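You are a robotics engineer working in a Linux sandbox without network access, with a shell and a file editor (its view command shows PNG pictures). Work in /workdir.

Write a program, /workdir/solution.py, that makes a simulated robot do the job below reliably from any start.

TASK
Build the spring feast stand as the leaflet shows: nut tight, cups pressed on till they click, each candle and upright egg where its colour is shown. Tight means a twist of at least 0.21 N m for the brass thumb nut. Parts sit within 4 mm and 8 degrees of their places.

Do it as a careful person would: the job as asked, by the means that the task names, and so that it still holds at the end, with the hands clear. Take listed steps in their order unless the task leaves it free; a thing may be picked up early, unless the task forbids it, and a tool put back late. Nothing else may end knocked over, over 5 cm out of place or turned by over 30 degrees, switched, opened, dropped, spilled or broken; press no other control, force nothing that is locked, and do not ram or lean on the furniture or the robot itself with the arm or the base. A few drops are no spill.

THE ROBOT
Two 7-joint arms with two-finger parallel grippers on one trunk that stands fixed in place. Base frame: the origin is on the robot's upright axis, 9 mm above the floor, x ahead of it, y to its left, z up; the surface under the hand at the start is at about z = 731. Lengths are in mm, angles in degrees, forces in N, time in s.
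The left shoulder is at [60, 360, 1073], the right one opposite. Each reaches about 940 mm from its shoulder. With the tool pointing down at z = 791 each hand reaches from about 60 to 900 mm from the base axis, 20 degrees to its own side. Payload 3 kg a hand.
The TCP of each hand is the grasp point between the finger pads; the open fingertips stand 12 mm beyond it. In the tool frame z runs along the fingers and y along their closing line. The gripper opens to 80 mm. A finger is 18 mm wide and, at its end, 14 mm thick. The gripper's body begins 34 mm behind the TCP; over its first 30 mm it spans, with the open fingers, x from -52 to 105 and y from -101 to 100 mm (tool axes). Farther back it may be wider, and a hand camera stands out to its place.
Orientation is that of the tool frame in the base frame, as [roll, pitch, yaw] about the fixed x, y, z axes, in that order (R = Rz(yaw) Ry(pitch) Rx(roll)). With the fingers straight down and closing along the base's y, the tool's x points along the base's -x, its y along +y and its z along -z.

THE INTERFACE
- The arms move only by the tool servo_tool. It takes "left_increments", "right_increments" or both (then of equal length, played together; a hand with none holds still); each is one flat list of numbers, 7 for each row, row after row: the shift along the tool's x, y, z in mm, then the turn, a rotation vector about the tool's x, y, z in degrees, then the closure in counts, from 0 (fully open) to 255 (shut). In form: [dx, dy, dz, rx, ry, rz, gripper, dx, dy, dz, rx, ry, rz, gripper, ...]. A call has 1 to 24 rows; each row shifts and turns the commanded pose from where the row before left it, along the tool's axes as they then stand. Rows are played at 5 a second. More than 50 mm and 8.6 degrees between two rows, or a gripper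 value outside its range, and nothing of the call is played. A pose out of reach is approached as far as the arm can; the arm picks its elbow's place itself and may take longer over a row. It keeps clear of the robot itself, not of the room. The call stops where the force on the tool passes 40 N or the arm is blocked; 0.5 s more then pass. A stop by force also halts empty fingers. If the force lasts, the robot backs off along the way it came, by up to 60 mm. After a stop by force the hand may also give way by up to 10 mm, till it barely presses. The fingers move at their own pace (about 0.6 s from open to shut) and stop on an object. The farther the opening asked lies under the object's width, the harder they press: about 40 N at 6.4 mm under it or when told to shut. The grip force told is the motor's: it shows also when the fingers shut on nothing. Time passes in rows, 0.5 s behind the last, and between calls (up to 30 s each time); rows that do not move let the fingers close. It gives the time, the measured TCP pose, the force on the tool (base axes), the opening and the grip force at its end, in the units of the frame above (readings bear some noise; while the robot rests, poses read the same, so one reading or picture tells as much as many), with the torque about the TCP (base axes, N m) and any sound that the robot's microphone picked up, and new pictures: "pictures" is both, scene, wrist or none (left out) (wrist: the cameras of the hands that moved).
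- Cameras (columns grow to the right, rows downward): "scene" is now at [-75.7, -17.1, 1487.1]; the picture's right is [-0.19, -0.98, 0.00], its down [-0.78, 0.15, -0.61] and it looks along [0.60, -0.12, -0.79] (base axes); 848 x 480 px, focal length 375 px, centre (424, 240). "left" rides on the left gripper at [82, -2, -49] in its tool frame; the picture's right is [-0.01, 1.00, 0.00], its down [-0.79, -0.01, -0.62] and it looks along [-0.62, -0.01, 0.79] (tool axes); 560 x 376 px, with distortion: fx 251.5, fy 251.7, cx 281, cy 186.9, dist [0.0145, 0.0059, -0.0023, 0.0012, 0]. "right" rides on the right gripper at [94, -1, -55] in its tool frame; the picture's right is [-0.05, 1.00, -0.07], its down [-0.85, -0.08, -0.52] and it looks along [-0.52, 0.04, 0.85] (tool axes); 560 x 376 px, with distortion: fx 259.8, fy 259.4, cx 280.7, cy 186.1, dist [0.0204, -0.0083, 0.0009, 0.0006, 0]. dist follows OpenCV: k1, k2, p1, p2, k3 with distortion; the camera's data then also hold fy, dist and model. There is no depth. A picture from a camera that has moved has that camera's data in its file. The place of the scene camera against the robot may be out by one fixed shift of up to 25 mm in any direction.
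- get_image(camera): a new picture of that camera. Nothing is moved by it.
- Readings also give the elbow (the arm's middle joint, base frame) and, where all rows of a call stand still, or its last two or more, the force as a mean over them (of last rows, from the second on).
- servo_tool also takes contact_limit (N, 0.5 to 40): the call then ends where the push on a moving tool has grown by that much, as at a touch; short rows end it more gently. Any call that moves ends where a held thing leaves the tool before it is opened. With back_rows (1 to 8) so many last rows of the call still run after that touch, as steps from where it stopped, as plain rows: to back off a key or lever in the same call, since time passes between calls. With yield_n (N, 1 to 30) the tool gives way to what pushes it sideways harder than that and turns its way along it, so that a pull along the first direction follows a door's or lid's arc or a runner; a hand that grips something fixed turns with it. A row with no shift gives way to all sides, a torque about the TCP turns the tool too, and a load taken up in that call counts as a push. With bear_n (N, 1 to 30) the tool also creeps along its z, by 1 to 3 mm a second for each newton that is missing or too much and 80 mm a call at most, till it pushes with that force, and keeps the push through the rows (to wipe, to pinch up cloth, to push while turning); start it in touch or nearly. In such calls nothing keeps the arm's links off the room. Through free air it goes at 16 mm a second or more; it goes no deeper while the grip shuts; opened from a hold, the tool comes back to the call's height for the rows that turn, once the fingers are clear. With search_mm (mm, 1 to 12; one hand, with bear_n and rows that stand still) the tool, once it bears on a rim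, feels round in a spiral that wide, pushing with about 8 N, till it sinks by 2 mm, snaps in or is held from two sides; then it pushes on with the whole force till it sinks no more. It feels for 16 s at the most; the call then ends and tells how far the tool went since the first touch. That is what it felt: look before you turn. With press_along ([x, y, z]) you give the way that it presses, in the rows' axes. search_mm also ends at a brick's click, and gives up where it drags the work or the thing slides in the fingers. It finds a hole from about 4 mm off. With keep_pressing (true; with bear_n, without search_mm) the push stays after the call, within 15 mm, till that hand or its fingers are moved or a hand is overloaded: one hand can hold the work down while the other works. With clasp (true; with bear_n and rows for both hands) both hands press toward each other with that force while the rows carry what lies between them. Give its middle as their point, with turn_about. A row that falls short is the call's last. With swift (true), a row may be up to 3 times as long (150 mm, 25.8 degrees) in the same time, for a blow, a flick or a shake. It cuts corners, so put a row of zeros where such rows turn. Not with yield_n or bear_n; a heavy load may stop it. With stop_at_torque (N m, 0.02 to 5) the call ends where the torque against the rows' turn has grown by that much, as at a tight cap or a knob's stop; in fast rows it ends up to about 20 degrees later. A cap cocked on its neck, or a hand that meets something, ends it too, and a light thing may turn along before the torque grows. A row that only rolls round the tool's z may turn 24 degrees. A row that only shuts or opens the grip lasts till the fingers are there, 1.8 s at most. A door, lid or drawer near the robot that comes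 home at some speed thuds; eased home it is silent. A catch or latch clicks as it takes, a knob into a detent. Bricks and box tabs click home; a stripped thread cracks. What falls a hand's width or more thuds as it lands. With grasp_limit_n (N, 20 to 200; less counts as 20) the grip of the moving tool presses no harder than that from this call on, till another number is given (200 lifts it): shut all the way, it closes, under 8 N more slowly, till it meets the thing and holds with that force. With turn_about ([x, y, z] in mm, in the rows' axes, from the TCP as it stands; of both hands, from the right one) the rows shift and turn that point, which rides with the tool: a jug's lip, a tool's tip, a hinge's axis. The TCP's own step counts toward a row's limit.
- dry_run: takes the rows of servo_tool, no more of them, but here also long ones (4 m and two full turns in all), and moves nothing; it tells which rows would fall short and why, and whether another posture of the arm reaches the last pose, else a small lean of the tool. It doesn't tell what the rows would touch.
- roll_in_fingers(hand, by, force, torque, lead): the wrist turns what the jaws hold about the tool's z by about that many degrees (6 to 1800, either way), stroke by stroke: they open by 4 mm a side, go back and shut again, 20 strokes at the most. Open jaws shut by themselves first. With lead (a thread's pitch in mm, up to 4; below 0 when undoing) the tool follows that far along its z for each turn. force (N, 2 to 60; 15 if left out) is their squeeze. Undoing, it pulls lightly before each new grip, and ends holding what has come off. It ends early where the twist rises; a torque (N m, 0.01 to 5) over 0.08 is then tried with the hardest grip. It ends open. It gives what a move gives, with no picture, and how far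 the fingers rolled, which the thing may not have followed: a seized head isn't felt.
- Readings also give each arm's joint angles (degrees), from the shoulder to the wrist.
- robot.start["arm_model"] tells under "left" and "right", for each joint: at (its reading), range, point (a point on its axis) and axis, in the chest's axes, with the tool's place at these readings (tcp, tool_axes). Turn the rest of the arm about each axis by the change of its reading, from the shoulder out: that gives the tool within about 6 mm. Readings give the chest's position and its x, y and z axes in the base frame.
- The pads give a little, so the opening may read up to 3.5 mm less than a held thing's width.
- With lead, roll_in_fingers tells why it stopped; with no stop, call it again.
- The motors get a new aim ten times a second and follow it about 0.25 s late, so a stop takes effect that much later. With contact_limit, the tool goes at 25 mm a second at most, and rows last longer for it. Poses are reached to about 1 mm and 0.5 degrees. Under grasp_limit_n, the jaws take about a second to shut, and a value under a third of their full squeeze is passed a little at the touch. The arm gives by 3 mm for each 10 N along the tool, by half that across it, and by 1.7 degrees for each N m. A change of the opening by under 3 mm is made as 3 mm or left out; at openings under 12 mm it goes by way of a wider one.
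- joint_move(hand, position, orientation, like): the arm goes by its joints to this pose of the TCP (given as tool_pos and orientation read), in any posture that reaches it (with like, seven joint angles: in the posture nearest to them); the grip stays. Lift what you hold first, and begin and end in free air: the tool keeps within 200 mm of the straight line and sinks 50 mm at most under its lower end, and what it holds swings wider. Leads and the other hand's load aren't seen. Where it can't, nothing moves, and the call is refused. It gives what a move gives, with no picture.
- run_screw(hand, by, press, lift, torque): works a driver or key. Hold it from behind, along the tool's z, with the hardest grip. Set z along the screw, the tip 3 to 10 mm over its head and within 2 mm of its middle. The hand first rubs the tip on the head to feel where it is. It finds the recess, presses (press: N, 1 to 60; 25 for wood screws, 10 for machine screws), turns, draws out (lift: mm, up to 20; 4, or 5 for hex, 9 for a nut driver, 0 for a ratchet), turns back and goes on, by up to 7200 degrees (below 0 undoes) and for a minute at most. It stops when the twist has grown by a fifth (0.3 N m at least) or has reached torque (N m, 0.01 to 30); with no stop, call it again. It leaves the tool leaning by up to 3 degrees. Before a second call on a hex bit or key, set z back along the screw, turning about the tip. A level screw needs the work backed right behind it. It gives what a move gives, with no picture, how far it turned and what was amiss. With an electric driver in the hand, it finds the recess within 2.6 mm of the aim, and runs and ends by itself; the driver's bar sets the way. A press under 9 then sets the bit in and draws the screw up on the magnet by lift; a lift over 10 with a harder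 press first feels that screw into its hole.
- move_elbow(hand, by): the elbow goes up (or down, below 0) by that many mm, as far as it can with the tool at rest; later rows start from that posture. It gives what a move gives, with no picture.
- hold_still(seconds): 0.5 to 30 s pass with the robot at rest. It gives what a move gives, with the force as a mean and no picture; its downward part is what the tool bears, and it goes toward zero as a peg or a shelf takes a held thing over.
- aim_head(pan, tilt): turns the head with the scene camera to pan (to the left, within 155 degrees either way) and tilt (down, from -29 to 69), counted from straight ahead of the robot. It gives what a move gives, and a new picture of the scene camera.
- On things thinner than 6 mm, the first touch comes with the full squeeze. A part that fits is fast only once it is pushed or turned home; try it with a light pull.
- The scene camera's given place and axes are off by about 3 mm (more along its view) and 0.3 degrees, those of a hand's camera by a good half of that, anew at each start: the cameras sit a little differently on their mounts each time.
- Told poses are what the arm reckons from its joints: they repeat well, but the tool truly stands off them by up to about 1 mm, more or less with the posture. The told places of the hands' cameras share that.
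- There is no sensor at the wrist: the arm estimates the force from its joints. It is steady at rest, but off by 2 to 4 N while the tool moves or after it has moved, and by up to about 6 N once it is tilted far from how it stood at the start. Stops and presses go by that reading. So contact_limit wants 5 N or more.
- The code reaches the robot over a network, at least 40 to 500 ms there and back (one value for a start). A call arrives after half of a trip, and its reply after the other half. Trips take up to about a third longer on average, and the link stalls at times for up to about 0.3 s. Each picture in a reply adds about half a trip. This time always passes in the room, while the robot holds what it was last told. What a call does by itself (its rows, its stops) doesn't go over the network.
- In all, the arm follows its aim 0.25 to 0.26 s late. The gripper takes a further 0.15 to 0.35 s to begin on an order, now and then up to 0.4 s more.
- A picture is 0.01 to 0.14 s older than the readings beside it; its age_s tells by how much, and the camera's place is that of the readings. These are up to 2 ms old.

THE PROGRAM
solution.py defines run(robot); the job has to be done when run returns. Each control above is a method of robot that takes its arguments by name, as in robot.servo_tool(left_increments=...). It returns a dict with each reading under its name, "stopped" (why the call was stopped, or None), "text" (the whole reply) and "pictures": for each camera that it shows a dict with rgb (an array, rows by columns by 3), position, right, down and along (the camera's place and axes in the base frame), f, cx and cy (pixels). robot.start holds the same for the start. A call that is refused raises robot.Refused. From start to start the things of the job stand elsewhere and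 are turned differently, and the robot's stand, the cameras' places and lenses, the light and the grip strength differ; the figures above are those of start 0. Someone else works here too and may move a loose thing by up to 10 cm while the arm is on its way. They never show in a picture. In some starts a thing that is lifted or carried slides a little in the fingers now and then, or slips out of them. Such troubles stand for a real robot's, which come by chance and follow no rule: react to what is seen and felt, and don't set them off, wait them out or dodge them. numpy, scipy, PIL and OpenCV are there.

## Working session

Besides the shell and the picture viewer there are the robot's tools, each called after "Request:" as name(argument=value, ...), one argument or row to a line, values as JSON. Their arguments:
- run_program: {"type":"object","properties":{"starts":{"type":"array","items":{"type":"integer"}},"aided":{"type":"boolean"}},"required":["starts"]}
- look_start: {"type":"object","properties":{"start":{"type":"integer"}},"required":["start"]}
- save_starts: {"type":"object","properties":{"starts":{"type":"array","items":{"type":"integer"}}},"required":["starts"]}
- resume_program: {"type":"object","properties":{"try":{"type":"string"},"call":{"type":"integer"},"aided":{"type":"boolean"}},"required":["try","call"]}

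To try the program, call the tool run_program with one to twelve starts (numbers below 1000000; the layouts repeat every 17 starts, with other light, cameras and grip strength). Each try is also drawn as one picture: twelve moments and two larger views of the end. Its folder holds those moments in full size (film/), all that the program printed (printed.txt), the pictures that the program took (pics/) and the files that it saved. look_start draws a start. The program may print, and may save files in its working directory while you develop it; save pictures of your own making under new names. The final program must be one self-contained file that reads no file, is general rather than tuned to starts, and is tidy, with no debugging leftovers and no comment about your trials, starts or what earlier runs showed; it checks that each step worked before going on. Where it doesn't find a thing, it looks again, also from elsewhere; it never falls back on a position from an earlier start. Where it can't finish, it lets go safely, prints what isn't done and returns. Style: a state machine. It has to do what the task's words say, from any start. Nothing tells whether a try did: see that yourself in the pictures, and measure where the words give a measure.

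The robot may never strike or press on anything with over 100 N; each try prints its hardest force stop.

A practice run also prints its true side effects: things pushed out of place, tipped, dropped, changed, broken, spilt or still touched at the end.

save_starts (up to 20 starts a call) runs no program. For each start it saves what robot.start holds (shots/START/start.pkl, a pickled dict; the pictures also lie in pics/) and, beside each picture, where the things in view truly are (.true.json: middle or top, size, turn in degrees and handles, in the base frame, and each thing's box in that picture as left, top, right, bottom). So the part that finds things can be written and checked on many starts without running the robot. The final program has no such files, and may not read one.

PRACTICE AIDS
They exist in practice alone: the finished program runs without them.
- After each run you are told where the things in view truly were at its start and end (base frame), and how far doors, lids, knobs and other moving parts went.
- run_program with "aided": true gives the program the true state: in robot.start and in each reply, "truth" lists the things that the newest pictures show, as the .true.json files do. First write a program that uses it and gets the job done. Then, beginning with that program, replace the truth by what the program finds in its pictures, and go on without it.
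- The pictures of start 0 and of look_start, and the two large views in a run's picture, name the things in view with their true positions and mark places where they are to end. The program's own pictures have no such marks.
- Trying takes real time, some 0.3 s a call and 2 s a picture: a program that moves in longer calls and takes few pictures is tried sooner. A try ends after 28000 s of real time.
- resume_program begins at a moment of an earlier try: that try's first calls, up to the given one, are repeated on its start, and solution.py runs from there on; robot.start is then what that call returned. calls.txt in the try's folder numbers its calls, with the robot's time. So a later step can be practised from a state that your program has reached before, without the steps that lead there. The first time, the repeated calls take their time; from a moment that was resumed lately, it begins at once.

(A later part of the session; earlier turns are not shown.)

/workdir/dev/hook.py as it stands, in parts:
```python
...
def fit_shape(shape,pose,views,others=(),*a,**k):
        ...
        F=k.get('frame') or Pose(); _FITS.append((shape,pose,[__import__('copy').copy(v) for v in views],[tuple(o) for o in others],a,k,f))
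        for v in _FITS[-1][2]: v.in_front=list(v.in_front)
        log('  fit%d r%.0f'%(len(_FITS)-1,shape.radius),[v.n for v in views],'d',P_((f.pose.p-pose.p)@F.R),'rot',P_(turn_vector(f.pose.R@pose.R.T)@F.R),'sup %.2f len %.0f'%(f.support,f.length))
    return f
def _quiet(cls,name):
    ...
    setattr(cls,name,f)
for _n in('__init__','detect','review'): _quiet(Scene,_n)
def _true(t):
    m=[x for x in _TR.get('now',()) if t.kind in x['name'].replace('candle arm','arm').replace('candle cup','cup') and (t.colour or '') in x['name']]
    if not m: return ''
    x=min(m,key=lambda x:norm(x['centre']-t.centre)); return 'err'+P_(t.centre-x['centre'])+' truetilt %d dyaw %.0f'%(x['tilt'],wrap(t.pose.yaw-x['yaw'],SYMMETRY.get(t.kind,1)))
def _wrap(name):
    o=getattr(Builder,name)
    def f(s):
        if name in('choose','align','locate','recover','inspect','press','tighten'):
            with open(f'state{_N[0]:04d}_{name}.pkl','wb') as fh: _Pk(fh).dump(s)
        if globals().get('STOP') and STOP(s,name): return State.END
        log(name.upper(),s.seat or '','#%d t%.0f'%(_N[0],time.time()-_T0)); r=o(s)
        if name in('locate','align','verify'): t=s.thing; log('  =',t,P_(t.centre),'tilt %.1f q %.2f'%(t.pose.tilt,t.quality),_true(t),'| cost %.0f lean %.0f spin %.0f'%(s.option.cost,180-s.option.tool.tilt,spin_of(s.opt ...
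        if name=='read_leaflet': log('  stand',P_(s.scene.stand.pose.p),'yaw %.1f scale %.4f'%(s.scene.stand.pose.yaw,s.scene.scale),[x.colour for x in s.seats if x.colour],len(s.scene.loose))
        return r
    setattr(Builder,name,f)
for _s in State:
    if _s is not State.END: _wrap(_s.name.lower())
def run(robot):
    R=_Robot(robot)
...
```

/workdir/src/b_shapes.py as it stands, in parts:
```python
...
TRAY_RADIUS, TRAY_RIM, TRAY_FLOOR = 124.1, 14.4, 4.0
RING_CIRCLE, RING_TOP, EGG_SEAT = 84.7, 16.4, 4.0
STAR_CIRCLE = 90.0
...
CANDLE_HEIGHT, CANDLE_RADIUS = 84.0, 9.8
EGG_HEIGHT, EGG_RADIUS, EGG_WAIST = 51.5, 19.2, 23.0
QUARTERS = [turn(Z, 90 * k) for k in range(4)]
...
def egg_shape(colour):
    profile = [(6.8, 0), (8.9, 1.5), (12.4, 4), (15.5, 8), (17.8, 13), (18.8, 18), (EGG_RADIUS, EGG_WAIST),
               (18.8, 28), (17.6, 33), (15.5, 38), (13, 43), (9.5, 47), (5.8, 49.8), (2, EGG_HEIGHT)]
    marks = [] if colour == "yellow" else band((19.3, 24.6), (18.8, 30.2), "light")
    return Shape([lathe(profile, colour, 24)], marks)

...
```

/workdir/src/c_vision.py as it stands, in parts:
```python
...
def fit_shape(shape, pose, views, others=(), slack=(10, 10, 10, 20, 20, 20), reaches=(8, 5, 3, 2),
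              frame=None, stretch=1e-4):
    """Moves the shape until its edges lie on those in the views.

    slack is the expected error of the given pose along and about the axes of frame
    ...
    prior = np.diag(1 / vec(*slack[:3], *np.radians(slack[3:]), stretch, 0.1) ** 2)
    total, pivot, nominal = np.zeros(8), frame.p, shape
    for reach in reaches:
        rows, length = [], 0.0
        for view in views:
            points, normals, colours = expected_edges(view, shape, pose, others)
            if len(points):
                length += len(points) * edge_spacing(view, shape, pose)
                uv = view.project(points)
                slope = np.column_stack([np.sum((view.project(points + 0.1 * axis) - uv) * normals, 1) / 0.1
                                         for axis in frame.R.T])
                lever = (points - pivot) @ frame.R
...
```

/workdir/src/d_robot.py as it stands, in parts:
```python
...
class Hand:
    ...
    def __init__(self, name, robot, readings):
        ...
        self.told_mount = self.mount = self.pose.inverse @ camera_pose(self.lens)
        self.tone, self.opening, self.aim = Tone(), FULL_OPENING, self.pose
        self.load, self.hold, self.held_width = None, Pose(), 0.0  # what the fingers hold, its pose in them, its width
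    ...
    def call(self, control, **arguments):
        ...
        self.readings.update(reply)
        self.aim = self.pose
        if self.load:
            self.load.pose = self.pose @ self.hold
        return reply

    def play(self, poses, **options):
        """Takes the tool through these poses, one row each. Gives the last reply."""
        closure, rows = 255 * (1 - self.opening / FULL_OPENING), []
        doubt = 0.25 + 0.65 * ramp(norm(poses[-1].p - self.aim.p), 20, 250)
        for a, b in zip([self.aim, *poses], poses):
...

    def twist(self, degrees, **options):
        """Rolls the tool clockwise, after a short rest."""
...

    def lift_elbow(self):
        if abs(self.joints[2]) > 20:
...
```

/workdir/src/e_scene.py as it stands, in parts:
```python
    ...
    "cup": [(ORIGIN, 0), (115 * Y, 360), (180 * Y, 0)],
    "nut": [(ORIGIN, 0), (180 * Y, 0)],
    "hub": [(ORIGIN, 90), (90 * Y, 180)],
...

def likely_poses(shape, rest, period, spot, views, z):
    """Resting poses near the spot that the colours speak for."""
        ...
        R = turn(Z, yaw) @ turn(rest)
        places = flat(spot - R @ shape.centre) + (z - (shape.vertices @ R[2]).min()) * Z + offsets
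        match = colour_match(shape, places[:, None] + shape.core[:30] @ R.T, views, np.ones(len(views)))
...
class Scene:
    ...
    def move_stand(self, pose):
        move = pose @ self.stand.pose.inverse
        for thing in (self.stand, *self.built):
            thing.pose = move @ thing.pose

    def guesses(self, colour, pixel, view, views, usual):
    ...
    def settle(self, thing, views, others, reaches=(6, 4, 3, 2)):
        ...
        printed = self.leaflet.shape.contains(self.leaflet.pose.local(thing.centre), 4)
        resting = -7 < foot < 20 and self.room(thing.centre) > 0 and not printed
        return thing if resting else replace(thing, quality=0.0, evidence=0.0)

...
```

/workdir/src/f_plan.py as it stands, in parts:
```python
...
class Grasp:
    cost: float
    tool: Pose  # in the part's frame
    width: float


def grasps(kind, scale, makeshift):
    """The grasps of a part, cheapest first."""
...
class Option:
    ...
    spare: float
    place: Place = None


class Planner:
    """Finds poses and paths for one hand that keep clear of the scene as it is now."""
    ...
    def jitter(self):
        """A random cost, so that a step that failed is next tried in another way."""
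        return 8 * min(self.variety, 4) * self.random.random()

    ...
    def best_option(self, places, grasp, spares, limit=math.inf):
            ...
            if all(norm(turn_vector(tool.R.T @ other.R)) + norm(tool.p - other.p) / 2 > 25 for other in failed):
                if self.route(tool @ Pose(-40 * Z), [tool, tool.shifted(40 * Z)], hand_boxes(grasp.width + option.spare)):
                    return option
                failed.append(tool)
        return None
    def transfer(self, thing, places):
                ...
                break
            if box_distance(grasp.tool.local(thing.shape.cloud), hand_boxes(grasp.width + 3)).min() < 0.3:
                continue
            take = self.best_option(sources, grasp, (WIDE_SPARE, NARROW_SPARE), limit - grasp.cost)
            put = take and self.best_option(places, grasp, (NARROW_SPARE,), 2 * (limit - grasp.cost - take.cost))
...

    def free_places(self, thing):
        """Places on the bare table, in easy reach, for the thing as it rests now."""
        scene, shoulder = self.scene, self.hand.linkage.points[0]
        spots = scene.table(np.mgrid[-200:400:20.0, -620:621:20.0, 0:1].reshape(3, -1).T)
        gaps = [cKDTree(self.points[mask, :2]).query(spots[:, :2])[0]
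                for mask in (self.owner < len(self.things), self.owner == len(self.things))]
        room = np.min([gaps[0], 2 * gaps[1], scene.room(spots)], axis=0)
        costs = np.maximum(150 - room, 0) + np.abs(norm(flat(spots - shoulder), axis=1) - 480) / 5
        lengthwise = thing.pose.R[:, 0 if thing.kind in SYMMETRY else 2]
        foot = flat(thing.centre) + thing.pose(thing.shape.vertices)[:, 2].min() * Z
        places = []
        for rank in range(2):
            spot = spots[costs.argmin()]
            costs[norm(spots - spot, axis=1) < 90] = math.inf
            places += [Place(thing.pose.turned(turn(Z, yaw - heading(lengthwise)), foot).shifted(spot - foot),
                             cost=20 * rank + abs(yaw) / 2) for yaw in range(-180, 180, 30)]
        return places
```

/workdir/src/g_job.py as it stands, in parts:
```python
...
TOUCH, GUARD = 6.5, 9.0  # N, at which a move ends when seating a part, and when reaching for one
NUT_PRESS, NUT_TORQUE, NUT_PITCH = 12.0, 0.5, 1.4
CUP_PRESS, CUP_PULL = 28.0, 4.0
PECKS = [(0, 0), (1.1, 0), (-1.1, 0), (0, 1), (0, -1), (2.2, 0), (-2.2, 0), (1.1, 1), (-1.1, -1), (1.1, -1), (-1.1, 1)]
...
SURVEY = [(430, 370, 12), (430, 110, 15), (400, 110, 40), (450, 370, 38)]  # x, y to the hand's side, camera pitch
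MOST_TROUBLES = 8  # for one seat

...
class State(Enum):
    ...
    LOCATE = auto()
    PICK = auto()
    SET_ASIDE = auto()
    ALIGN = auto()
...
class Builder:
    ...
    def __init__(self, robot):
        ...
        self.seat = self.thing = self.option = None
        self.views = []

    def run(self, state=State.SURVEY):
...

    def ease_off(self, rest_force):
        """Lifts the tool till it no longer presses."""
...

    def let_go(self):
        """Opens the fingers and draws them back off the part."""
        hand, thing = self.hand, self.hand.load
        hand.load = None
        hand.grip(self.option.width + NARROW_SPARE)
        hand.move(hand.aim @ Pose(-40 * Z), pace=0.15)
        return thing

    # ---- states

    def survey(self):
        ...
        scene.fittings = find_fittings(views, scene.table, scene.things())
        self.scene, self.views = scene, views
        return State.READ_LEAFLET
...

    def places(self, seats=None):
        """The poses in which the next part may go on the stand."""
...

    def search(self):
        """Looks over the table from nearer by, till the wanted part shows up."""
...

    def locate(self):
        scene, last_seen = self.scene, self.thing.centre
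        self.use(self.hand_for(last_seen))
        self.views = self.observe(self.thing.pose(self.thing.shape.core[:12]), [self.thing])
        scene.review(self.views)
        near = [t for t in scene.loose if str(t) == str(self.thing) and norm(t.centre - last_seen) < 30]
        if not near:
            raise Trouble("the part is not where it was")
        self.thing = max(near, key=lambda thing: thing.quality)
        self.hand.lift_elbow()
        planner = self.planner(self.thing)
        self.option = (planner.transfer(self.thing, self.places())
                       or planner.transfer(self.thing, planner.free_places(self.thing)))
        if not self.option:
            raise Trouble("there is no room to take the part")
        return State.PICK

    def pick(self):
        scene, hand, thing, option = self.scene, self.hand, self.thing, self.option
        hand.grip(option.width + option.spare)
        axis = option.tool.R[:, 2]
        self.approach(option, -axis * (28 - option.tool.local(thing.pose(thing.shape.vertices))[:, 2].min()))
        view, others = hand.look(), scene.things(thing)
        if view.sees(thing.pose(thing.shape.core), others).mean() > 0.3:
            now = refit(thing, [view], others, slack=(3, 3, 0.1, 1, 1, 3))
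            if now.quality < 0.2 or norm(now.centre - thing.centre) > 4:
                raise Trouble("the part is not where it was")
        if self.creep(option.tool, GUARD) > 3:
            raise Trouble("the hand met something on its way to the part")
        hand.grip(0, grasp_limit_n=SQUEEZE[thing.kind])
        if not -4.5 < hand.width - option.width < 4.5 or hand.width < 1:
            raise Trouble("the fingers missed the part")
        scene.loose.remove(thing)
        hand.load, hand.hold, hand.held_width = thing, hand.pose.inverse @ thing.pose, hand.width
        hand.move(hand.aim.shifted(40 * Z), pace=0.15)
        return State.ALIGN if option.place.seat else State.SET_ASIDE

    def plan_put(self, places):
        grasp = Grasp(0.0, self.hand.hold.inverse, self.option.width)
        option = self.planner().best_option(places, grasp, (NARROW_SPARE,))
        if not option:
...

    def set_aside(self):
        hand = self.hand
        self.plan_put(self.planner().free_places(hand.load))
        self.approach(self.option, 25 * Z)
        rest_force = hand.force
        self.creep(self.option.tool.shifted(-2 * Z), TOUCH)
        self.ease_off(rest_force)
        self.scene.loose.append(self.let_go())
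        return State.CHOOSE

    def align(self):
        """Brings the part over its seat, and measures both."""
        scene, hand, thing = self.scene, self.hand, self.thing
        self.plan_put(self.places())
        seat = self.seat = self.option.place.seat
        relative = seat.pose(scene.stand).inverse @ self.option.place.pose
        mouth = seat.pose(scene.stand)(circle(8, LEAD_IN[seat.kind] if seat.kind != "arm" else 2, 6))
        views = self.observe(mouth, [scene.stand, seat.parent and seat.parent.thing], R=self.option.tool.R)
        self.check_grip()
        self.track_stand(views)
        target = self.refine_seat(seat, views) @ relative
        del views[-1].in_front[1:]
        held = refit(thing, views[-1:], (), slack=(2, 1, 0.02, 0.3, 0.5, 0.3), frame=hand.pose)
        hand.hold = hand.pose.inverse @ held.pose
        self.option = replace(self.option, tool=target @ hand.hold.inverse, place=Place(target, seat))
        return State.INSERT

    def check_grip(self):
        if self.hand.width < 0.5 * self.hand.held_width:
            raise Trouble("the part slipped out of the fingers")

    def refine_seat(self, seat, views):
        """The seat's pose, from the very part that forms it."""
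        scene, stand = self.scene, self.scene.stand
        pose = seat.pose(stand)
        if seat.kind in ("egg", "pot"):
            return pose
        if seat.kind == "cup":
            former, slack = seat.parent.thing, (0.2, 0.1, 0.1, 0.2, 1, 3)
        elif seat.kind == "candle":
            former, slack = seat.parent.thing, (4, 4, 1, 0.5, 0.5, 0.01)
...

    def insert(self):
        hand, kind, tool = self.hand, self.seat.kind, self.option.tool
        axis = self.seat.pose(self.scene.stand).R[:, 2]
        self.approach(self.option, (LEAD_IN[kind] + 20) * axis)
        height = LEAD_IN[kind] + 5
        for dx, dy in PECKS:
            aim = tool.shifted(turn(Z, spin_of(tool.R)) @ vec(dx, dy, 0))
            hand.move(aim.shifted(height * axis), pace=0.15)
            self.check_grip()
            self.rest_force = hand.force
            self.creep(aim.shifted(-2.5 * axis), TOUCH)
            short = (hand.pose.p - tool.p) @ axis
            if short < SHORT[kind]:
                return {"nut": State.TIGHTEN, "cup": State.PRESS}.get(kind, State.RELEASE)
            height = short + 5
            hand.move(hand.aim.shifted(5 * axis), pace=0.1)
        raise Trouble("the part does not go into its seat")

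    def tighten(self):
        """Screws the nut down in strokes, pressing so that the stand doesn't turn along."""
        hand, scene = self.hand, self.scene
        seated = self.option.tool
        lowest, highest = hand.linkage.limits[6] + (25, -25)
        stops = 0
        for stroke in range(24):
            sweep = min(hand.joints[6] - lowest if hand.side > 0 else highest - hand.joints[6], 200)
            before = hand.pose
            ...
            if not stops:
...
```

```bash
cd /workdir && cat > dev/ed.py <<'E'
def sub(f,a,b,n=1):
    f='/workdir/'+f; s=open(f).read()
    assert s.count(a)>=1 and (n==0 or s.count(a)==n),(f,s.count(a),a[:60])
    open(f,'w').write(s.replace(a,b))
def between(f,a,b,new):
    """replace from the start of a up to the start of b"""
    f='/workdir/'+f; s=open(f).read(); i=s.index(a); j=s.index(b,i+1) if b else len(s)
    open(f,'w').write(s[:i]+new+s[j:])
E
python3 - <<'E'
exec(open('/workdir/dev/ed.py').read())
between('src/b_shapes.py','    profile = [(6.8, 0)','    return Shape([lathe(profile','''    profile = [(4.8, 0.2), (9.2, 2.8), (13.05, 6.4), (16, 11), (17.85, 16.4), (18.5, 22.2), (18.05, 28.4),
               (16.8, 34.3), (14.75, 39.7), (12.05, 44.3), (8.85, 47.9), (5.3, 50.5), (1.7, EGG_HEIGHT)]
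    marks = [] if colour == "yellow" else band((19.6, 24.2), (19.2, 28.2), "light")
''')
sub('src/b_shapes.py','84.7, 16.4, 4.0','84.7, 16.4, 5.3')
sub('src/b_shapes.py','51.5, 19.2, 23.0','51.7, 19.2, 23.0')
# riders in fit_shape
sub('src/c_vision.py','''              frame=None, stretch=1e-4):
    """Moves the shape until its edges lie on those in the views.
''','''              frame=None, stretch=1e-4, riders=()):
    """Moves the shape, and the riders with it, until their edges lie on those in the views.
''')
sub('src/c_vision.py','''    total, pivot, nominal = np.zeros(8), frame.p, shape
    for reach in reaches:
        rows, length = [], 0.0
        for view in views:
            points, normals, colours = expected_edges(view, shape, pose, others)
            if len(points):
                length += len(points) * edge_spacing(view, shape, pose)
''','''    total, pivot, nominal = np.zeros(8), frame.p, shape
    riders = [(rider, pose.inverse @ place) for rider, place in riders]
    for reach in reaches:
        rows, length = [], 0.0
        bodies = [(shape, pose), *((rider, pose @ offset) for rider, offset in riders)]
        for view, body in itertools.product(views, bodies):
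            points, normals, colours = expected_edges(view, *body, [*others, *(b for b in bodies if b is not body)])
            if len(points):
                length += len(points) * edge_spacing(view, *body)
''')
sub('src/e_scene.py','''        move = pose @ self.stand.pose.inverse
        for thing in (self.stand, *self.built):
            thing.pose = move @ thing.pose
''','''        move, self.stand.pose = pose @ self.stand.pose.inverse, pose
        for thing in self.built:
            thing.pose = move @ thing.pose

    def track_stand(self, views):
        """Follows the stand, which is light and may have been shifted. Tells whether it was seen."""
        stand, eggs = self.stand, [thing for thing in self.built if thing.kind == "egg"]
        for reaches in ((8, 5, 3, 2), (40, 25, 15, 8, 5, 3, 2)):
            fit = fit_shape(stand.shape, stand.pose, views, self.things(stand, *eggs), (5, 5, 0.01, 0.001, 0.001, 1),
                            reaches, riders=eggs)
            if fit.support > 0.4:
                self.move_stand(fit.pose)
                return True
        return False
''')
sub('src/d_robot.py','''        self.aim = self.pose
        if self.load:
            self.load.pose = self.pose @ self.hold
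        return reply
''','''        self.aim = self.pose
        self.heard += reply.get("heard") or ""
        if self.load:
            self.load.pose = self.pose @ self.hold
            if self.width < 0.5 * self.held_width:
                thing, self.load = self.load, None
                raise Trouble(f"the {thing} slipped out of the fingers")
        return reply
''')
sub('src/d_robot.py','self.tone, self.opening, self.aim = Tone(), FULL_OPENING, self.pose','self.tone, self.opening, self.aim, self.heard = Tone(), FULL_OPENING, self.pose, ""')
E
cat dev/t7.py; ls /tmp/sc*.pkl; cat dev/t6.py
```

```text
exec(open('/workdir/dev/lib.py').read())
for n in map(int,sys.argv[1:]):
    H,V,T=survey(n); out=[]; sc=pickle.load(open(f'/tmp/sc{n}.pkl','rb')); s=sc.scale
    A=[Pose(R@X*SOCKET_CIRCLE*s+102.4*s*Z,R) for R in QUARTERS]; C=[a@Pose(s*vec(ARM_REACH,0,DISC_TOP)) for a in A]
    seats=[('egg',c,Pose(s*(p+4*Z))) for c,p in zip(COLOURS,RING_PLACES)]+[('hub',None,Pose(82.4*s*Z))]+[('arm',None,a) for a in A]+[('dish',None,Pose(102.4*s*Z)),('nut',None,Pose(117.2*s*Z))]+[('cup',None,c) for c in C]+[('pot',None,Pose(117.2*s*Z))]
    for k,c,p in seats:
        res=[]; t0=time.time(); P=sc.stand.pose@p
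        for th in [t for t in sc.loose if (t.kind,t.colour)==(k,c)]:
            h=H['left' if th.centre[1]>sc.stand.pose.p[1] else 'right']
            if th.pose.tilt<10 and k!='arm': th.pose=level(th.pose.p,th.pose.yaw)
            tr=Planner(sc,h,[th]).transfer(th,[Place(q,1) for q in same_poses(k,P)]); res.append((tr.cost if tr else 1e9,tr,th,h))
            if tr and tr.cost<35: break
        if not res: out.append('NO '+k); continue
        _,tr,th,h=min(res,key=lambda r:r[0]); tag=''
        if not tr: pl=Planner(sc,h,[th]); tr=pl.transfer(th,pl.free_places(th)); tag=f'RELOC{tr and tr.place.pose.p[:2].round()}'
        if not tr or tag or tr.cost>45 or tr.tool.tilt<160: out.append(f'{k}{th.centre[:2].round()}t{th.pose.tilt:.0f}:{tag}'+(f'{tr.cost:.0f}/{180-tr.tool.tilt:.0f}' if tr else 'FAIL')+f'({time.time()-t0:.0f}s)')
        if tr and tag:
            th.pose=tr.place.pose; tr=Planner(sc,h,[th]).transfer(th,[Place(q,1) for q in same_poses(k,P)]); out[-1]+=f'->{tr.cost:.0f}/{180-tr.tool.tilt:.0f}' if tr else '->FAIL'
        sc.loose.remove(th); th.pose=P; sc.built.append(th)
    print(n,*out,flush=True)
/tmp/sc0.pkl
/tmp/sc1.pkl
/tmp/sc11.pkl
/tmp/sc13.pkl
/tmp/sc16.pkl
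/tmp/sc2.pkl
/tmp/sc3.pkl
/tmp/sc4.pkl
/tmp/sc5.pkl
/tmp/sc6.pkl
/tmp/sc7.pkl
/tmp/sc8.pkl
exec(open('/workdir/dev/lib.py').read())
from collections import Counter
ims=[]
for n in map(int,sys.argv[1:]):
    H,V,T=survey(n); sc=Scene(V); t0=time.time(); tr=sc.detect(V); t1=time.time()
    C=Counter((t.kind,t.colour) for t in sc.loose)
    print(n,'leaf %.2f t %.0f tried %d'%(sc.leaflet.quality,t1-t0,len(tr or ())),'diff',{f'{c or ""}{k}':C[k,c]-m for k,c,m in PARTS if C[k,c]!=m},'minq',sorted((round(t.quality,2),str(t)) for t in sc.loose)[:3])
    for t in sc.loose:
        m=[x for x in T if x['name'].endswith(t.kind if t.kind!='hub' else 'block') and (t.colour or '') in x['name'] and norm(x['centre']-t.centre)<20]
        bad=t.kind not in('cup','nut') and not m or t.kind in('cup','nut') and t.pose.tilt>30 or C[t.kind,t.colour]>dict(cup=4,arm=4).get(t.kind,1) and t.quality<.6
        if m: e=t.centre-m[0]['centre']; bad=norm(e)>5 or abs(t.pose.tilt-m[0]['tilt'])>10 or t.kind=='arm' and abs(wrap(t.pose.yaw-m[0]['yaw']))>6
        if bad:
            print('   ',t,t.centre.round(),'tilt %.0f q %.2f'%(t.pose.tilt,t.quality),(e.round(),m[0]['tilt'],round(wrap(t.pose.yaw-m[0]['yaw']))) if m else '')
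            ims+=[label(overlay(v,[t],sc.things(t),150),f'{n} {t} {t.quality:.2f}') for v in (best_views(V,t.centre,25,sc.things(t))*2)[:2]]
if ims: sheet(ims[:60],10)
```

```bash
cd /workdir && python3 - <<'E'
exec(open('/workdir/dev/ed.py').read())
F='src/f_plan.py'
sub(F,'''    tool: Pose  # in the part's frame
    width: float

''','''    tool: Pose  # in the part's frame
    width: float
    hover: float = 40.0  # how far back the fingers are clear of the part

''')
sub(F,'''    place: Place = None

''','''    place: Place = None
    rows: list = None  # lead the hand from where it is to hover before the pose

''')
sub(F,'''                if self.route(tool @ Pose(-40 * Z), [tool, tool.shifted(40 * Z)], hand_boxes(grasp.width + option.spare)):
                    return option
''','''                option.rows = self.route(tool @ Pose(-grasp.hover * Z), [tool, tool.shifted(50 * Z)],
                                         hand_boxes(grasp.width + option.spare))
                if option.rows:
                    return option
''')
sub(F,'''            if box_distance(grasp.tool.local(thing.shape.cloud), hand_boxes(grasp.width + 3)).min() < 0.3:
                continue
''','''            held = grasp.tool.local(thing.shape.cloud)
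            if box_distance(held, hand_boxes(grasp.width + 3)).min() < 0.3:
                continue
            grasp.hover = 28 - held[:, 2].min()
''')
sub(F,'8 * min(self.variety, 4) * self.random.random()','8 * np.clip(self.variety - 1, 0, 3) * self.random.random()')
between(F,'    def free_places',None,'''    def free_places(self, thing):
        """Places on the bare table, in easy reach, where the thing rests as it does now or more upright."""
        scene, shoulder = self.scene, self.hand.linkage.points[0]
        spots = scene.table(np.mgrid[-200:400:20.0, -620:621:20.0, 0:1].reshape(3, -1).T)
        gaps = [cKDTree(self.points[mask, :2]).query(spots[:, :2])[0]
                for mask in (self.owner < len(self.things), self.owner == len(self.things))]
        room = np.min([gaps[0], 2 * gaps[1], scene.room(spots)], axis=0)
        costs = np.maximum(150 - room, 0) + np.abs(norm(flat(spots - shoulder), axis=1) - 480) / 5
        rests = [turn(rest) for rest, _ in RESTS[thing.kind]]
        now = int(np.argmin([angle(R[2], thing.pose.R[2]) if thing.kind == "arm"
                             else abs(Pose(R=R).tilt - thing.pose.tilt) for R in rests]))
        places = []
        for rank in range(2):
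            spot = spots[costs.argmin()]
            costs[norm(spots - spot, axis=1) < 90] = math.inf
            for k in range(now + 1):
                for yaw in range(-180, 180, 30) if k or thing.kind in SYMMETRY else [0]:
                    pose = resting(thing.shape, turn(Z, yaw) @ rests[k], spot)
                    places += [Place(same, cost=20 * rank + 200 * k + abs(yaw) / (2 if k else 20))
                               for same in same_poses(thing.kind, pose)]
        return places


''')
E_='src/e_scene.py'
sub(E_,'''def likely_poses(''','''def resting(shape, R, foot):
    """The pose in which the shape, turned by R, stands over this point."""
    return Pose(foot - flat(R @ shape.centre) - (shape.vertices @ R[2]).min() * Z, R)


def likely_poses(''')
sub(E_,"places = flat(spot - R @ shape.centre) + (z - (shape.vertices @ R[2]).min()) * Z + offsets","places = resting(shape, R, flat(spot) + z * Z).p + offsets")
sub(E_,'''        resting = -7 < foot < 20 and self.room(thing.centre) > 0 and not printed
        return thing if resting else''','''        possible = -7 < foot < 20 and self.room(thing.centre) > 0 and not printed
        return thing if possible else''')
sub(E_,'"nut": [(ORIGIN, 0), (180 * Y, 0)]','"nut": [(ORIGIN, 0), (90 * Y, 360), (180 * Y, 0)]')

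G='src/g_job.py'
sub(G,'''NUT_PRESS, NUT_TORQUE, NUT_PITCH = 12.0, 0.5, 1.4
CUP_PRESS, CUP_PULL = 28.0, 4.0''','''NUT_PRESS, CUP_PRESS = 12.0, 28.0
NUT_STOP, NUT_TIGHT = 0.5, 0.3  # N m, at which a stroke ends, and which the nut then has to withstand''')
sub(G,'''    PICK = auto()
''','''    PLAN = auto()
    PICK = auto()
''')
between(G,'    def track_stand','    def let_go','''    def track_stand(self, views):
        """Follows the stand in the views; if it isn't there, looks for it from higher up."""
        scene = self.scene
        if not scene.track_stand(views):
            views = self.observe(scene.stand.pose(circle(120, 10, 8)), scene.things(), count=3, distance=380)
            if not scene.track_stand(views):
                fit = find_stand(views)
                if fit.support > 0.3:
                    scene.move_stand(Pose([*fit.pose.p[:2], scene.stand.pose.p[2]], fit.pose.R))
                raise Trouble("the stand is not where it was")

''')
between(G,'    def places(self','    def search','''    def places(self):
        """The poses in which the next part may go on the stand."""
        seats = [seat for seat in self.seats if str(seat) == str(self.seat) and not seat.thing]
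        return [Place(pose, seat) for seat in seats for pose in same_poses(seat.kind, seat.pose(self.scene.stand))]

    def choose(self):
        """Takes up the leaflet's next step, with the part that is the easiest to get at."""
        self.seat = next((seat for seat in self.seats if not seat.done), None)
        if not self.seat:
            return State.INSPECT
        self.rounds += 1
        if self.rounds > MOST_ROUNDS:
            return State.FINISH
        if self.seat.thing:
            return State.VERIFY
        wanted = sum(str(seat) == str(self.seat) and not seat.thing for seat in self.seats)
        candidates = sorted((t for t in self.scene.loose if str(t) == str(self.seat)), key=lambda t: -t.quality)[:wanted]
        if not candidates:
            return State.SEARCH
        costs = {}
        for thing in candidates if len(candidates) > 1 else ():
            option = self.planner(thing, hand=self.hand_for(thing.centre)).transfer(thing, self.places())
            costs[thing] = option.cost if option else math.inf
            if costs[thing] < 35:
                break
        self.thing = min(costs, key=costs.get, default=candidates[0])
        return State.LOCATE

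''')
between(G,'    def locate(self','    def plan_put','''    def locate(self):
        """Measures the part and its neighbours from close by."""
        scene, last_seen = self.scene, self.thing.centre
        self.use(self.hand_for(last_seen))
        scene.review(self.observe(self.thing.pose(self.thing.shape.core[:12]), [self.thing]))
        near = [t for t in scene.loose if str(t) == str(self.thing) and norm(t.centre - last_seen) < 30]
        if not near:
            raise Trouble("the part is not where it was")
        self.thing = max(near, key=lambda thing: thing.quality)
        return State.PLAN

    def plan(self):
        """Finds a hand and a grasp that take the part to its seat, or else to a better spot."""
        thing = self.thing
        self.hand.lift_elbow()
        planners = [self.planner(thing, hand=hand) for hand in sorted(self.hands, key=lambda hand: hand is not self.hand)
                    if hand is self.hand or hand.side * (thing.centre - self.scene.stand.pose.p)[1] > -200]
        for direct, planner in itertools.product((True, False), planners):
            self.option = planner.transfer(thing, self.places() if direct else planner.free_places(thing))
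            if self.option:
                self.use(planner.hand)
                return State.PICK
        raise Trouble("there is no room to take the part")

    def pick(self):
        scene, hand, thing, option = self.scene, self.hand, self.thing, self.option
        hand.grip(option.width + option.spare)
        self.travel(option.rows)
        view, others = hand.look(), scene.things(thing)
        if view.sees(thing.pose(thing.shape.core), others).mean() > 0.3:
            now = refit(thing, [view], others, slack=(3, 3, 0.1, 1, 1, 3))
            if now.quality < 0.2 or norm(now.centre - thing.centre) > 3:
                raise Trouble("the part is not where it was")
        if self.creep(option.tool, GUARD) > 3:
            raise Trouble("the hand met something on its way to the part")
        hand.grip(0, grasp_limit_n=SQUEEZE[thing.kind])
        if abs(hand.width - option.width) > 4.5 or hand.width < 1:
            raise Trouble("the fingers missed the part")
        scene.loose.remove(thing)
        beside = hand.pose.local(option.tool.p) * (1, 0, 1)  # along the closing line, the pads centre the part
        hand.load, hand.hold, hand.held_width = thing, (option.tool.inverse @ thing.pose).shifted(beside), hand.width
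        hand.move(hand.aim.shifted(50 * Z), pace=0.15)
        return State.ALIGN if option.place.seat else State.SET_ASIDE

''')
between(G,'    def set_aside','    def refine_seat','''    def set_aside(self):
        hand = self.hand
        self.measure_hold(hand.look())
        self.plan_put(self.planner().free_places(hand.load))
        self.approach(self.option, 25 * Z)
        self.rest_force = hand.force
        self.creep(self.option.tool.shifted(-10 * Z), TOUCH)
        self.scene.loose.append(self.let_go())
        return State.CHOOSE

    def align(self):
        """Brings the part over its seat, and measures both."""
        scene, hand = self.scene, self.hand
        self.plan_put(self.places())
        seat = self.seat = self.option.place.seat
        relative = seat.pose(scene.stand).inverse @ self.option.place.pose
        mouth = seat.pose(scene.stand)(circle(8, LEAD_IN[seat.kind] if seat.kind != "arm" else 2, 6))
        views = self.observe(mouth, [scene.stand, seat.parent and seat.parent.thing], R=self.option.tool.R)
        slid = self.measure_hold(views[-1])
        self.track_stand(views)
        target = self.refine_seat(seat, views)
        if slid:
            self.plan_put([Place(pose, seat) for pose in same_poses(seat.kind, target)])
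        else:
            self.option = replace(self.option, tool=target @ relative @ hand.hold.inverse)
        return State.INSERT

    def measure_hold(self, view):
        """Finds how the part lies in the fingers. Tells whether it has slid."""
        hand, thing, tool = self.hand, self.hand.load, self.hand.pose
        load = view.in_front.pop()
        firm = refit(thing, [view], (), slack=(0.1, 0.02, 0.02, 0.05, 0.3, 0.05), reaches=(5, 3, 2), frame=tool)
        starts = [thing.pose.turned(turn(tool.R[:, 1], tip), tool.p).shifted(-drop * Z)
                  for drop, tip in itertools.product((0, 5, 11), (0, -12, 12))]
        free = max((refit(replace(thing, pose=pose), [view], (), slack=(5, 0.02, 5, 0.05, 15, 0.05),
                          reaches=(16, 10, 6, 3, 2), frame=tool) for pose in starts), key=lambda fit: fit.evidence)
        view.in_front.append(load)
        slid = free.quality > max(1.35 * firm.quality, 0.3)
        hand.hold = tool.inverse @ (free if slid else firm).pose
        return slid

''')
between(G,'    def insert(self','def run(robot)','''    def insert(self):
        """Lowers the part till it touches; where that is too early, tries a little to the sides."""
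        hand, kind, tool = self.hand, self.seat.kind, self.option.tool
        axis = self.seat.pose(self.scene.stand).R[:, 2]
        self.approach(self.option, (LEAD_IN[kind] + 20) * axis)
        height, hand.heard = LEAD_IN[kind] + 5, ""
        for dx, dy in PECKS:
            aim = tool.shifted(turn(Z, spin_of(tool.R)) @ vec(dx, dy, 0))
            hand.move(aim.shifted(height * axis), pace=0.1, contact_limit=GUARD)
            self.rest_force = hand.force
            if self.creep(aim.shifted(-OVERTRAVEL * axis), TOUCH) < 1:
                raise Trouble("the part met no seat")
            short = (hand.pose.p - tool.p) @ axis
            if short < SHORT[kind]:
                return {"nut": State.TIGHTEN, "cup": State.PRESS}.get(kind, State.RELEASE)
            height = short + 5
            hand.move(hand.aim.shifted(5 * axis), pace=0.1)
        raise Trouble("the part does not go into its seat")

    def tighten(self):
        """Screws the nut down in strokes, pressing so that the stand doesn't turn along."""
        hand = self.hand
        hand.load = None
        for stroke in range(MOST_STROKES):
            reply = hand.twist(max(hand.roll_left(1), 20), bear_n=NUT_PRESS if stroke else 6, stop_at_torque=NUT_STOP)
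            self.ease_off()
            self.regrip_nut()
            if reply["stopped"]:
                if self.nut_torque() >= NUT_TIGHT:
                    return State.RELEASE
                self.regrip_nut()
        raise Trouble("the nut does not get tight")

    def regrip_nut(self):
        hand, seated = self.hand, self.option.tool
        hand.grip(self.option.width + NARROW_SPARE)
        over = vec(*seated.p[:2], max(hand.pose.p[2], seated.p[2]))
        hand.move(Pose(over, hand.aim.R))
        hand.twist(-hand.roll_left(-1), 14)
        hand.move(Pose(over, turn(Z, spin_of(hand.pose.R)) @ DOWN))
        hand.grip(0, grasp_limit_n=SQUEEZE["nut"])
        if abs(hand.width - hand.held_width) > 3:
            raise Trouble("the nut has come off the rod")

    def nut_torque(self):
        """The twist that the nut withstands, as the wrist's moment drops when the fingers open."""
        hand = self.hand
        hand.twist(8, 6, bear_n=NUT_PRESS)
        strained = hand.reading("moment")[2]
        hand.grip(self.option.width + NARROW_SPARE)
        return abs(strained - hand.reading("moment")[2])

    def press(self):
        """Presses the cup along its peg, which leans outward as the arm gives, till it snaps."""
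        hand, arm = self.hand, self.seat.parent.ideal(self.scene.stand)
        foot = [float(v) for v in hand.hold.p]
        for rock in (0, 3, 3, -9, 3):
            rows = [hand.aim @ Pose(R=turn(arm.R[:, 1] @ hand.aim.R, rock * k / 12)) for k in range(1, 13)]
            hand.play(rows, bear_n=CUP_PRESS, turn_about=foot)
            if "snap" in hand.heard:
                break
        self.ease_off()
        if "snap" not in hand.heard:
            raise Trouble("the cup did not snap on")
        askew = heading(arm.local(hand.load.pose.p))  # the arm has play in the hub
        hand.move(hand.aim.turned(turn(Z, -askew), arm.p), pace=0.1)
        return State.RELEASE

    def release(self):
        self.seat.thing = self.let_go()
        self.scene.built.append(self.seat.thing)
        return State.VERIFY

    def sight(self, seat, views):
        """The seat's part as the views show it, and whether that is in its place."""
        thing, place = seat.thing, seat.pose(self.scene.stand)
        slack = (1, 1, 0.1, 3, 3, 3) if len(views) == 1 else (5, 5, 5, 15, 15, 10)
        starts = thing.pose, min(same_poses(seat.kind, place), key=lambda pose: norm(pose.R - thing.pose.R))
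        seen = max((refit(replace(thing, pose=pose), views, self.scene.things(thing), slack=slack) for pose in starts),
                   key=lambda fit: fit.quality)
        joint = EGG_WAIST * Z if seat.kind == "egg" else ORIGIN
        off, lean = norm(seen.pose(joint) - place(joint)), angle(seen.pose.R[:, 2], place.R[:, 2])
        return seen, seat.kind == "cup" or off < MOST_OFF and lean < MOST_LEAN

    def verify(self):
        """Looks whether the part sits in its place. If it doesn't, it counts as loose again."""
        scene, seat = self.scene, self.seat
        self.thing = thing = seat.thing
        views = [self.hand.look()]
        scene.track_stand(views)
        seen, in_place = self.sight(seat, views)
        if not (in_place and seen.quality > 0.45):
            views = self.observe(thing.pose(thing.shape.core[:12]), [thing])
            self.track_stand(views)
            seen, in_place = self.sight(seat, views)
        if in_place or seen.quality > GOOD_ENOUGH:
            thing.pose = seen.pose
        if seen.quality > 0.15 and (in_place or seen.quality <= GOOD_ENOUGH):
            seat.done, self.troubles, self.rounds = True, 0, 0
            return State.CHOOSE
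        seat.thing = None
        scene.built.remove(thing)
        if seen.quality <= GOOD_ENOUGH:
            raise Trouble("the part has left its seat")
        print(f"The {thing} sits askew, and is set anew.")
        scene.loose.append(thing)
        self.rounds += 1
        return State.PLAN if self.rounds <= MOST_ROUNDS else State.FINISH

    def inspect(self):
        """Looks the whole stand over, in case a later step has upset an earlier one."""
        scene = self.scene
        if self.inspected:
            return State.FINISH
        views = self.observe(scene.stand.pose(circle(90, 100, 8)), scene.things(scene.leaflet), count=4, distance=300)
        self.track_stand(views)
        for seat in self.seats:
            if seat.kind in ("egg", "pot", "candle"):
                seen, in_place = self.sight(seat, views)
                seat.done = in_place and seen.quality > GOOD_ENOUGH
        self.inspected = True
        return State.CHOOSE

    def recover(self):
        """Backs the hand off, and goes on from what it still holds."""
        hand = self.hand
        if not self.scene:
            return State.SURVEY
        if hand.load:
            hand.move(hand.aim.shifted(30 * Z), pace=0.15)
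            return State.ALIGN if self.option.place.seat else State.SET_ASIDE
        hand.grip(max(hand.opening, hand.width + NARROW_SPARE * (hand.opening == 0)))
        hand.move(hand.aim @ Pose(-30 * Z), pace=0.15)
        return State.CHOOSE if self.seats else State.READ_LEAFLET

    def finish(self):
        if self.hand.load:
            self.set_aside()
        for hand in (self.hand, *self.hands) if self.scene else ():
            self.park(hand)
        return State.END


''')
between(G,'    def ease_off','    def track_stand','''    def ease_off(self):
        """Lifts the tool till it no longer presses."""
        for _ in range(3):
            push = self.hand.force[2] - self.rest_force[2]
            if push > 4:
                self.hand.move(self.hand.aim.shifted(0.45 * (push - 1) * Z), pace=0.1)

''')
between(G,'    def let_go','    # ---- states','''    def let_go(self):
        """Opens the fingers and draws them back off the part."""
        hand = self.hand
        self.ease_off()
        hand.load = None
        hand.grip(self.option.width + NARROW_SPARE)
        hand.move(hand.aim @ Pose(-40 * Z), pace=0.15)
        return self.thing

''')
sub(G,'''MOST_TROUBLES = 8  # for one seat''','''OVERTRAVEL = 16.0  # how far under its place a part's seat is felt for
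MOST_OFF, MOST_LEAN = 3.5, 6.5
MOST_TROUBLES, MOST_ROUNDS, MOST_STROKES = 12, 16, 30  # for one seat''')
sub(G,'''        self.views = []
''','''        self.rounds, self.rest_force, self.inspected = 0, ORIGIN, False
''')
sub(G,'self.scene, self.views = scene, views','self.scene = scene')
between('src/d_robot.py','    def twist','    def lift_elbow','''    def twist(self, degrees, rows=CALL_ROWS, **options):
        """Rolls the tool clockwise, after a short rest."""
        return self.play([self.aim @ level(ORIGIN, by) for by in np.linspace(-0.1, 1, rows).clip(0) * degrees], **options)

    def roll_left(self, way):
        """How far the wrist can roll clockwise (1) or the other way (-1) in one stroke."""
        low, high = self.linkage.limits[6] + (25, -25)
        return min(self.joints[6] - low if way * self.side > 0 else high - self.joints[6], 200)

''')
H='dev/hook.py'
sub(H,"if name in('locate','align','verify'): t=s.thing;","if name in('plan','align','verify'): t=s.thing;")
sub(H,"'choose','align','locate','recover'","'choose','align','recover'")
sub(H,"""for _n in('__init__','detect','review'): _quiet(Scene,_n)
""","""for _n in('__init__','detect','review'): _quiet(Scene,_n)
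for _n in('measure_hold','sight'): _quiet(Builder,_n)
def _keep(t,views,others):
    _FITS.append((t.shape,t.pose,[__import__('copy').copy(v) for v in views],[tuple(o) for o in others],(),{},Fit(t.pose,t.quality,0)))
    for v in _FITS[-1][2]: v.in_front=list(v.in_front)[:1]
    _slim(); return len(_FITS)-1
def _slim():
    for v in _FITS[-1][2]: v.__dict__=v.__getstate__()
_mh=Builder.measure_hold; _sg=Builder.sight; _rf=refit; _Q=[]
def refit(*a,**k):
    t=_rf(*a,**k); _Q.append(t); del _Q[:-12]; return t
def _mh2(s,view):
    h=s.hand; old=h.hold; T=h.pose; e0=_true(h.load,T.R); r=_mh(s,view); firm=_Q[-10]; free=max(_Q[-9:],key=lambda t:t.evidence)
    log('  hold','SLID' if r else '',*['fit%d q%.2f d'%(_keep(t,[view],()),t.quality)+P_((t.centre-h.load.centre)@T.R)+' r%.1f'%(turn_vector(t.pose.R@h.load.pose.R.T)@T.R)[1] for t in(firm,free)],'| prior',e0); _FITS[-1][5]['prior']=h.load.pose; return r
def _sg2(s,seat,views):
    t,ok=_sg(s,seat,views); I=seat.ideal(s.scene.stand); log('  sight',seat,'fit%d'%_keep(t,views,s.scene.things(seat.thing)),ok,'q%.2f off'%t.quality,P_(seat.pose(s.scene.stand).local(t.pose.p)),'ideal',P_(I.local(t.pose.p)),'tilt %.1f'%t.pose.tilt,_true(t)); return t,ok
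Builder.measure_hold=_mh2; Builder.sight=_sg2
""")
sub(H,"        for v in _FITS[-1][2]: v.in_front=list(v.in_front)\n","        for v in _FITS[-1][2]: v.in_front=list(v.in_front)\n        _slim()\n")
sub(H,"def _true(t):","def _true(t,R=np.eye(3)):")
sub(H,".replace('candle cup','cup')",".replace('candle cup','cup').replace('walnut','')")
sub(H,"'err'+P_(t.centre-x['centre'])+' truetilt %d dyaw %.0f'%(x['tilt'],","'err'+P_((t.centre-x['centre'])@R)+' tilt %.0f/%d dyaw %.0f'%(t.pose.tilt,x['tilt'],")
sub(H,"if name in('plan','align','verify'): t=s.thing;","if name in('plan',): t=s.thing;")
E
./mk "" && sed -n '/def _wrap/,/setattr/p' dev/hook.py | cut -c1-160
```

```text
def _wrap(name):
    o=getattr(Builder,name)
    def f(s):
        if name in('choose','align','recover','inspect','press','tighten'):
            with open(f'state{_N[0]:04d}_{name}.pkl','wb') as fh: _Pk(fh).dump(s)
        if globals().get('STOP') and STOP(s,name): return State.END
        log(name.upper(),s.seat or '','#%d t%.0f'%(_N[0],time.time()-_T0)); r=o(s)
        if name in('plan',): t=s.thing; log('  =',t,P_(t.centre),'tilt %.1f q %.2f'%(t.pose.tilt,t.quality),_true(t),'| cost %.0f lean %.0f spin %.0f'%(s.option
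        if name=='read_leaflet': log('  stand',P_(s.scene.stand.pose.p),'yaw %.1f scale %.4f'%(s.scene.stand.pose.yaw,s.scene.scale),[x.colour for x in s.seats 
        return r
    setattr(Builder,name,f)
```

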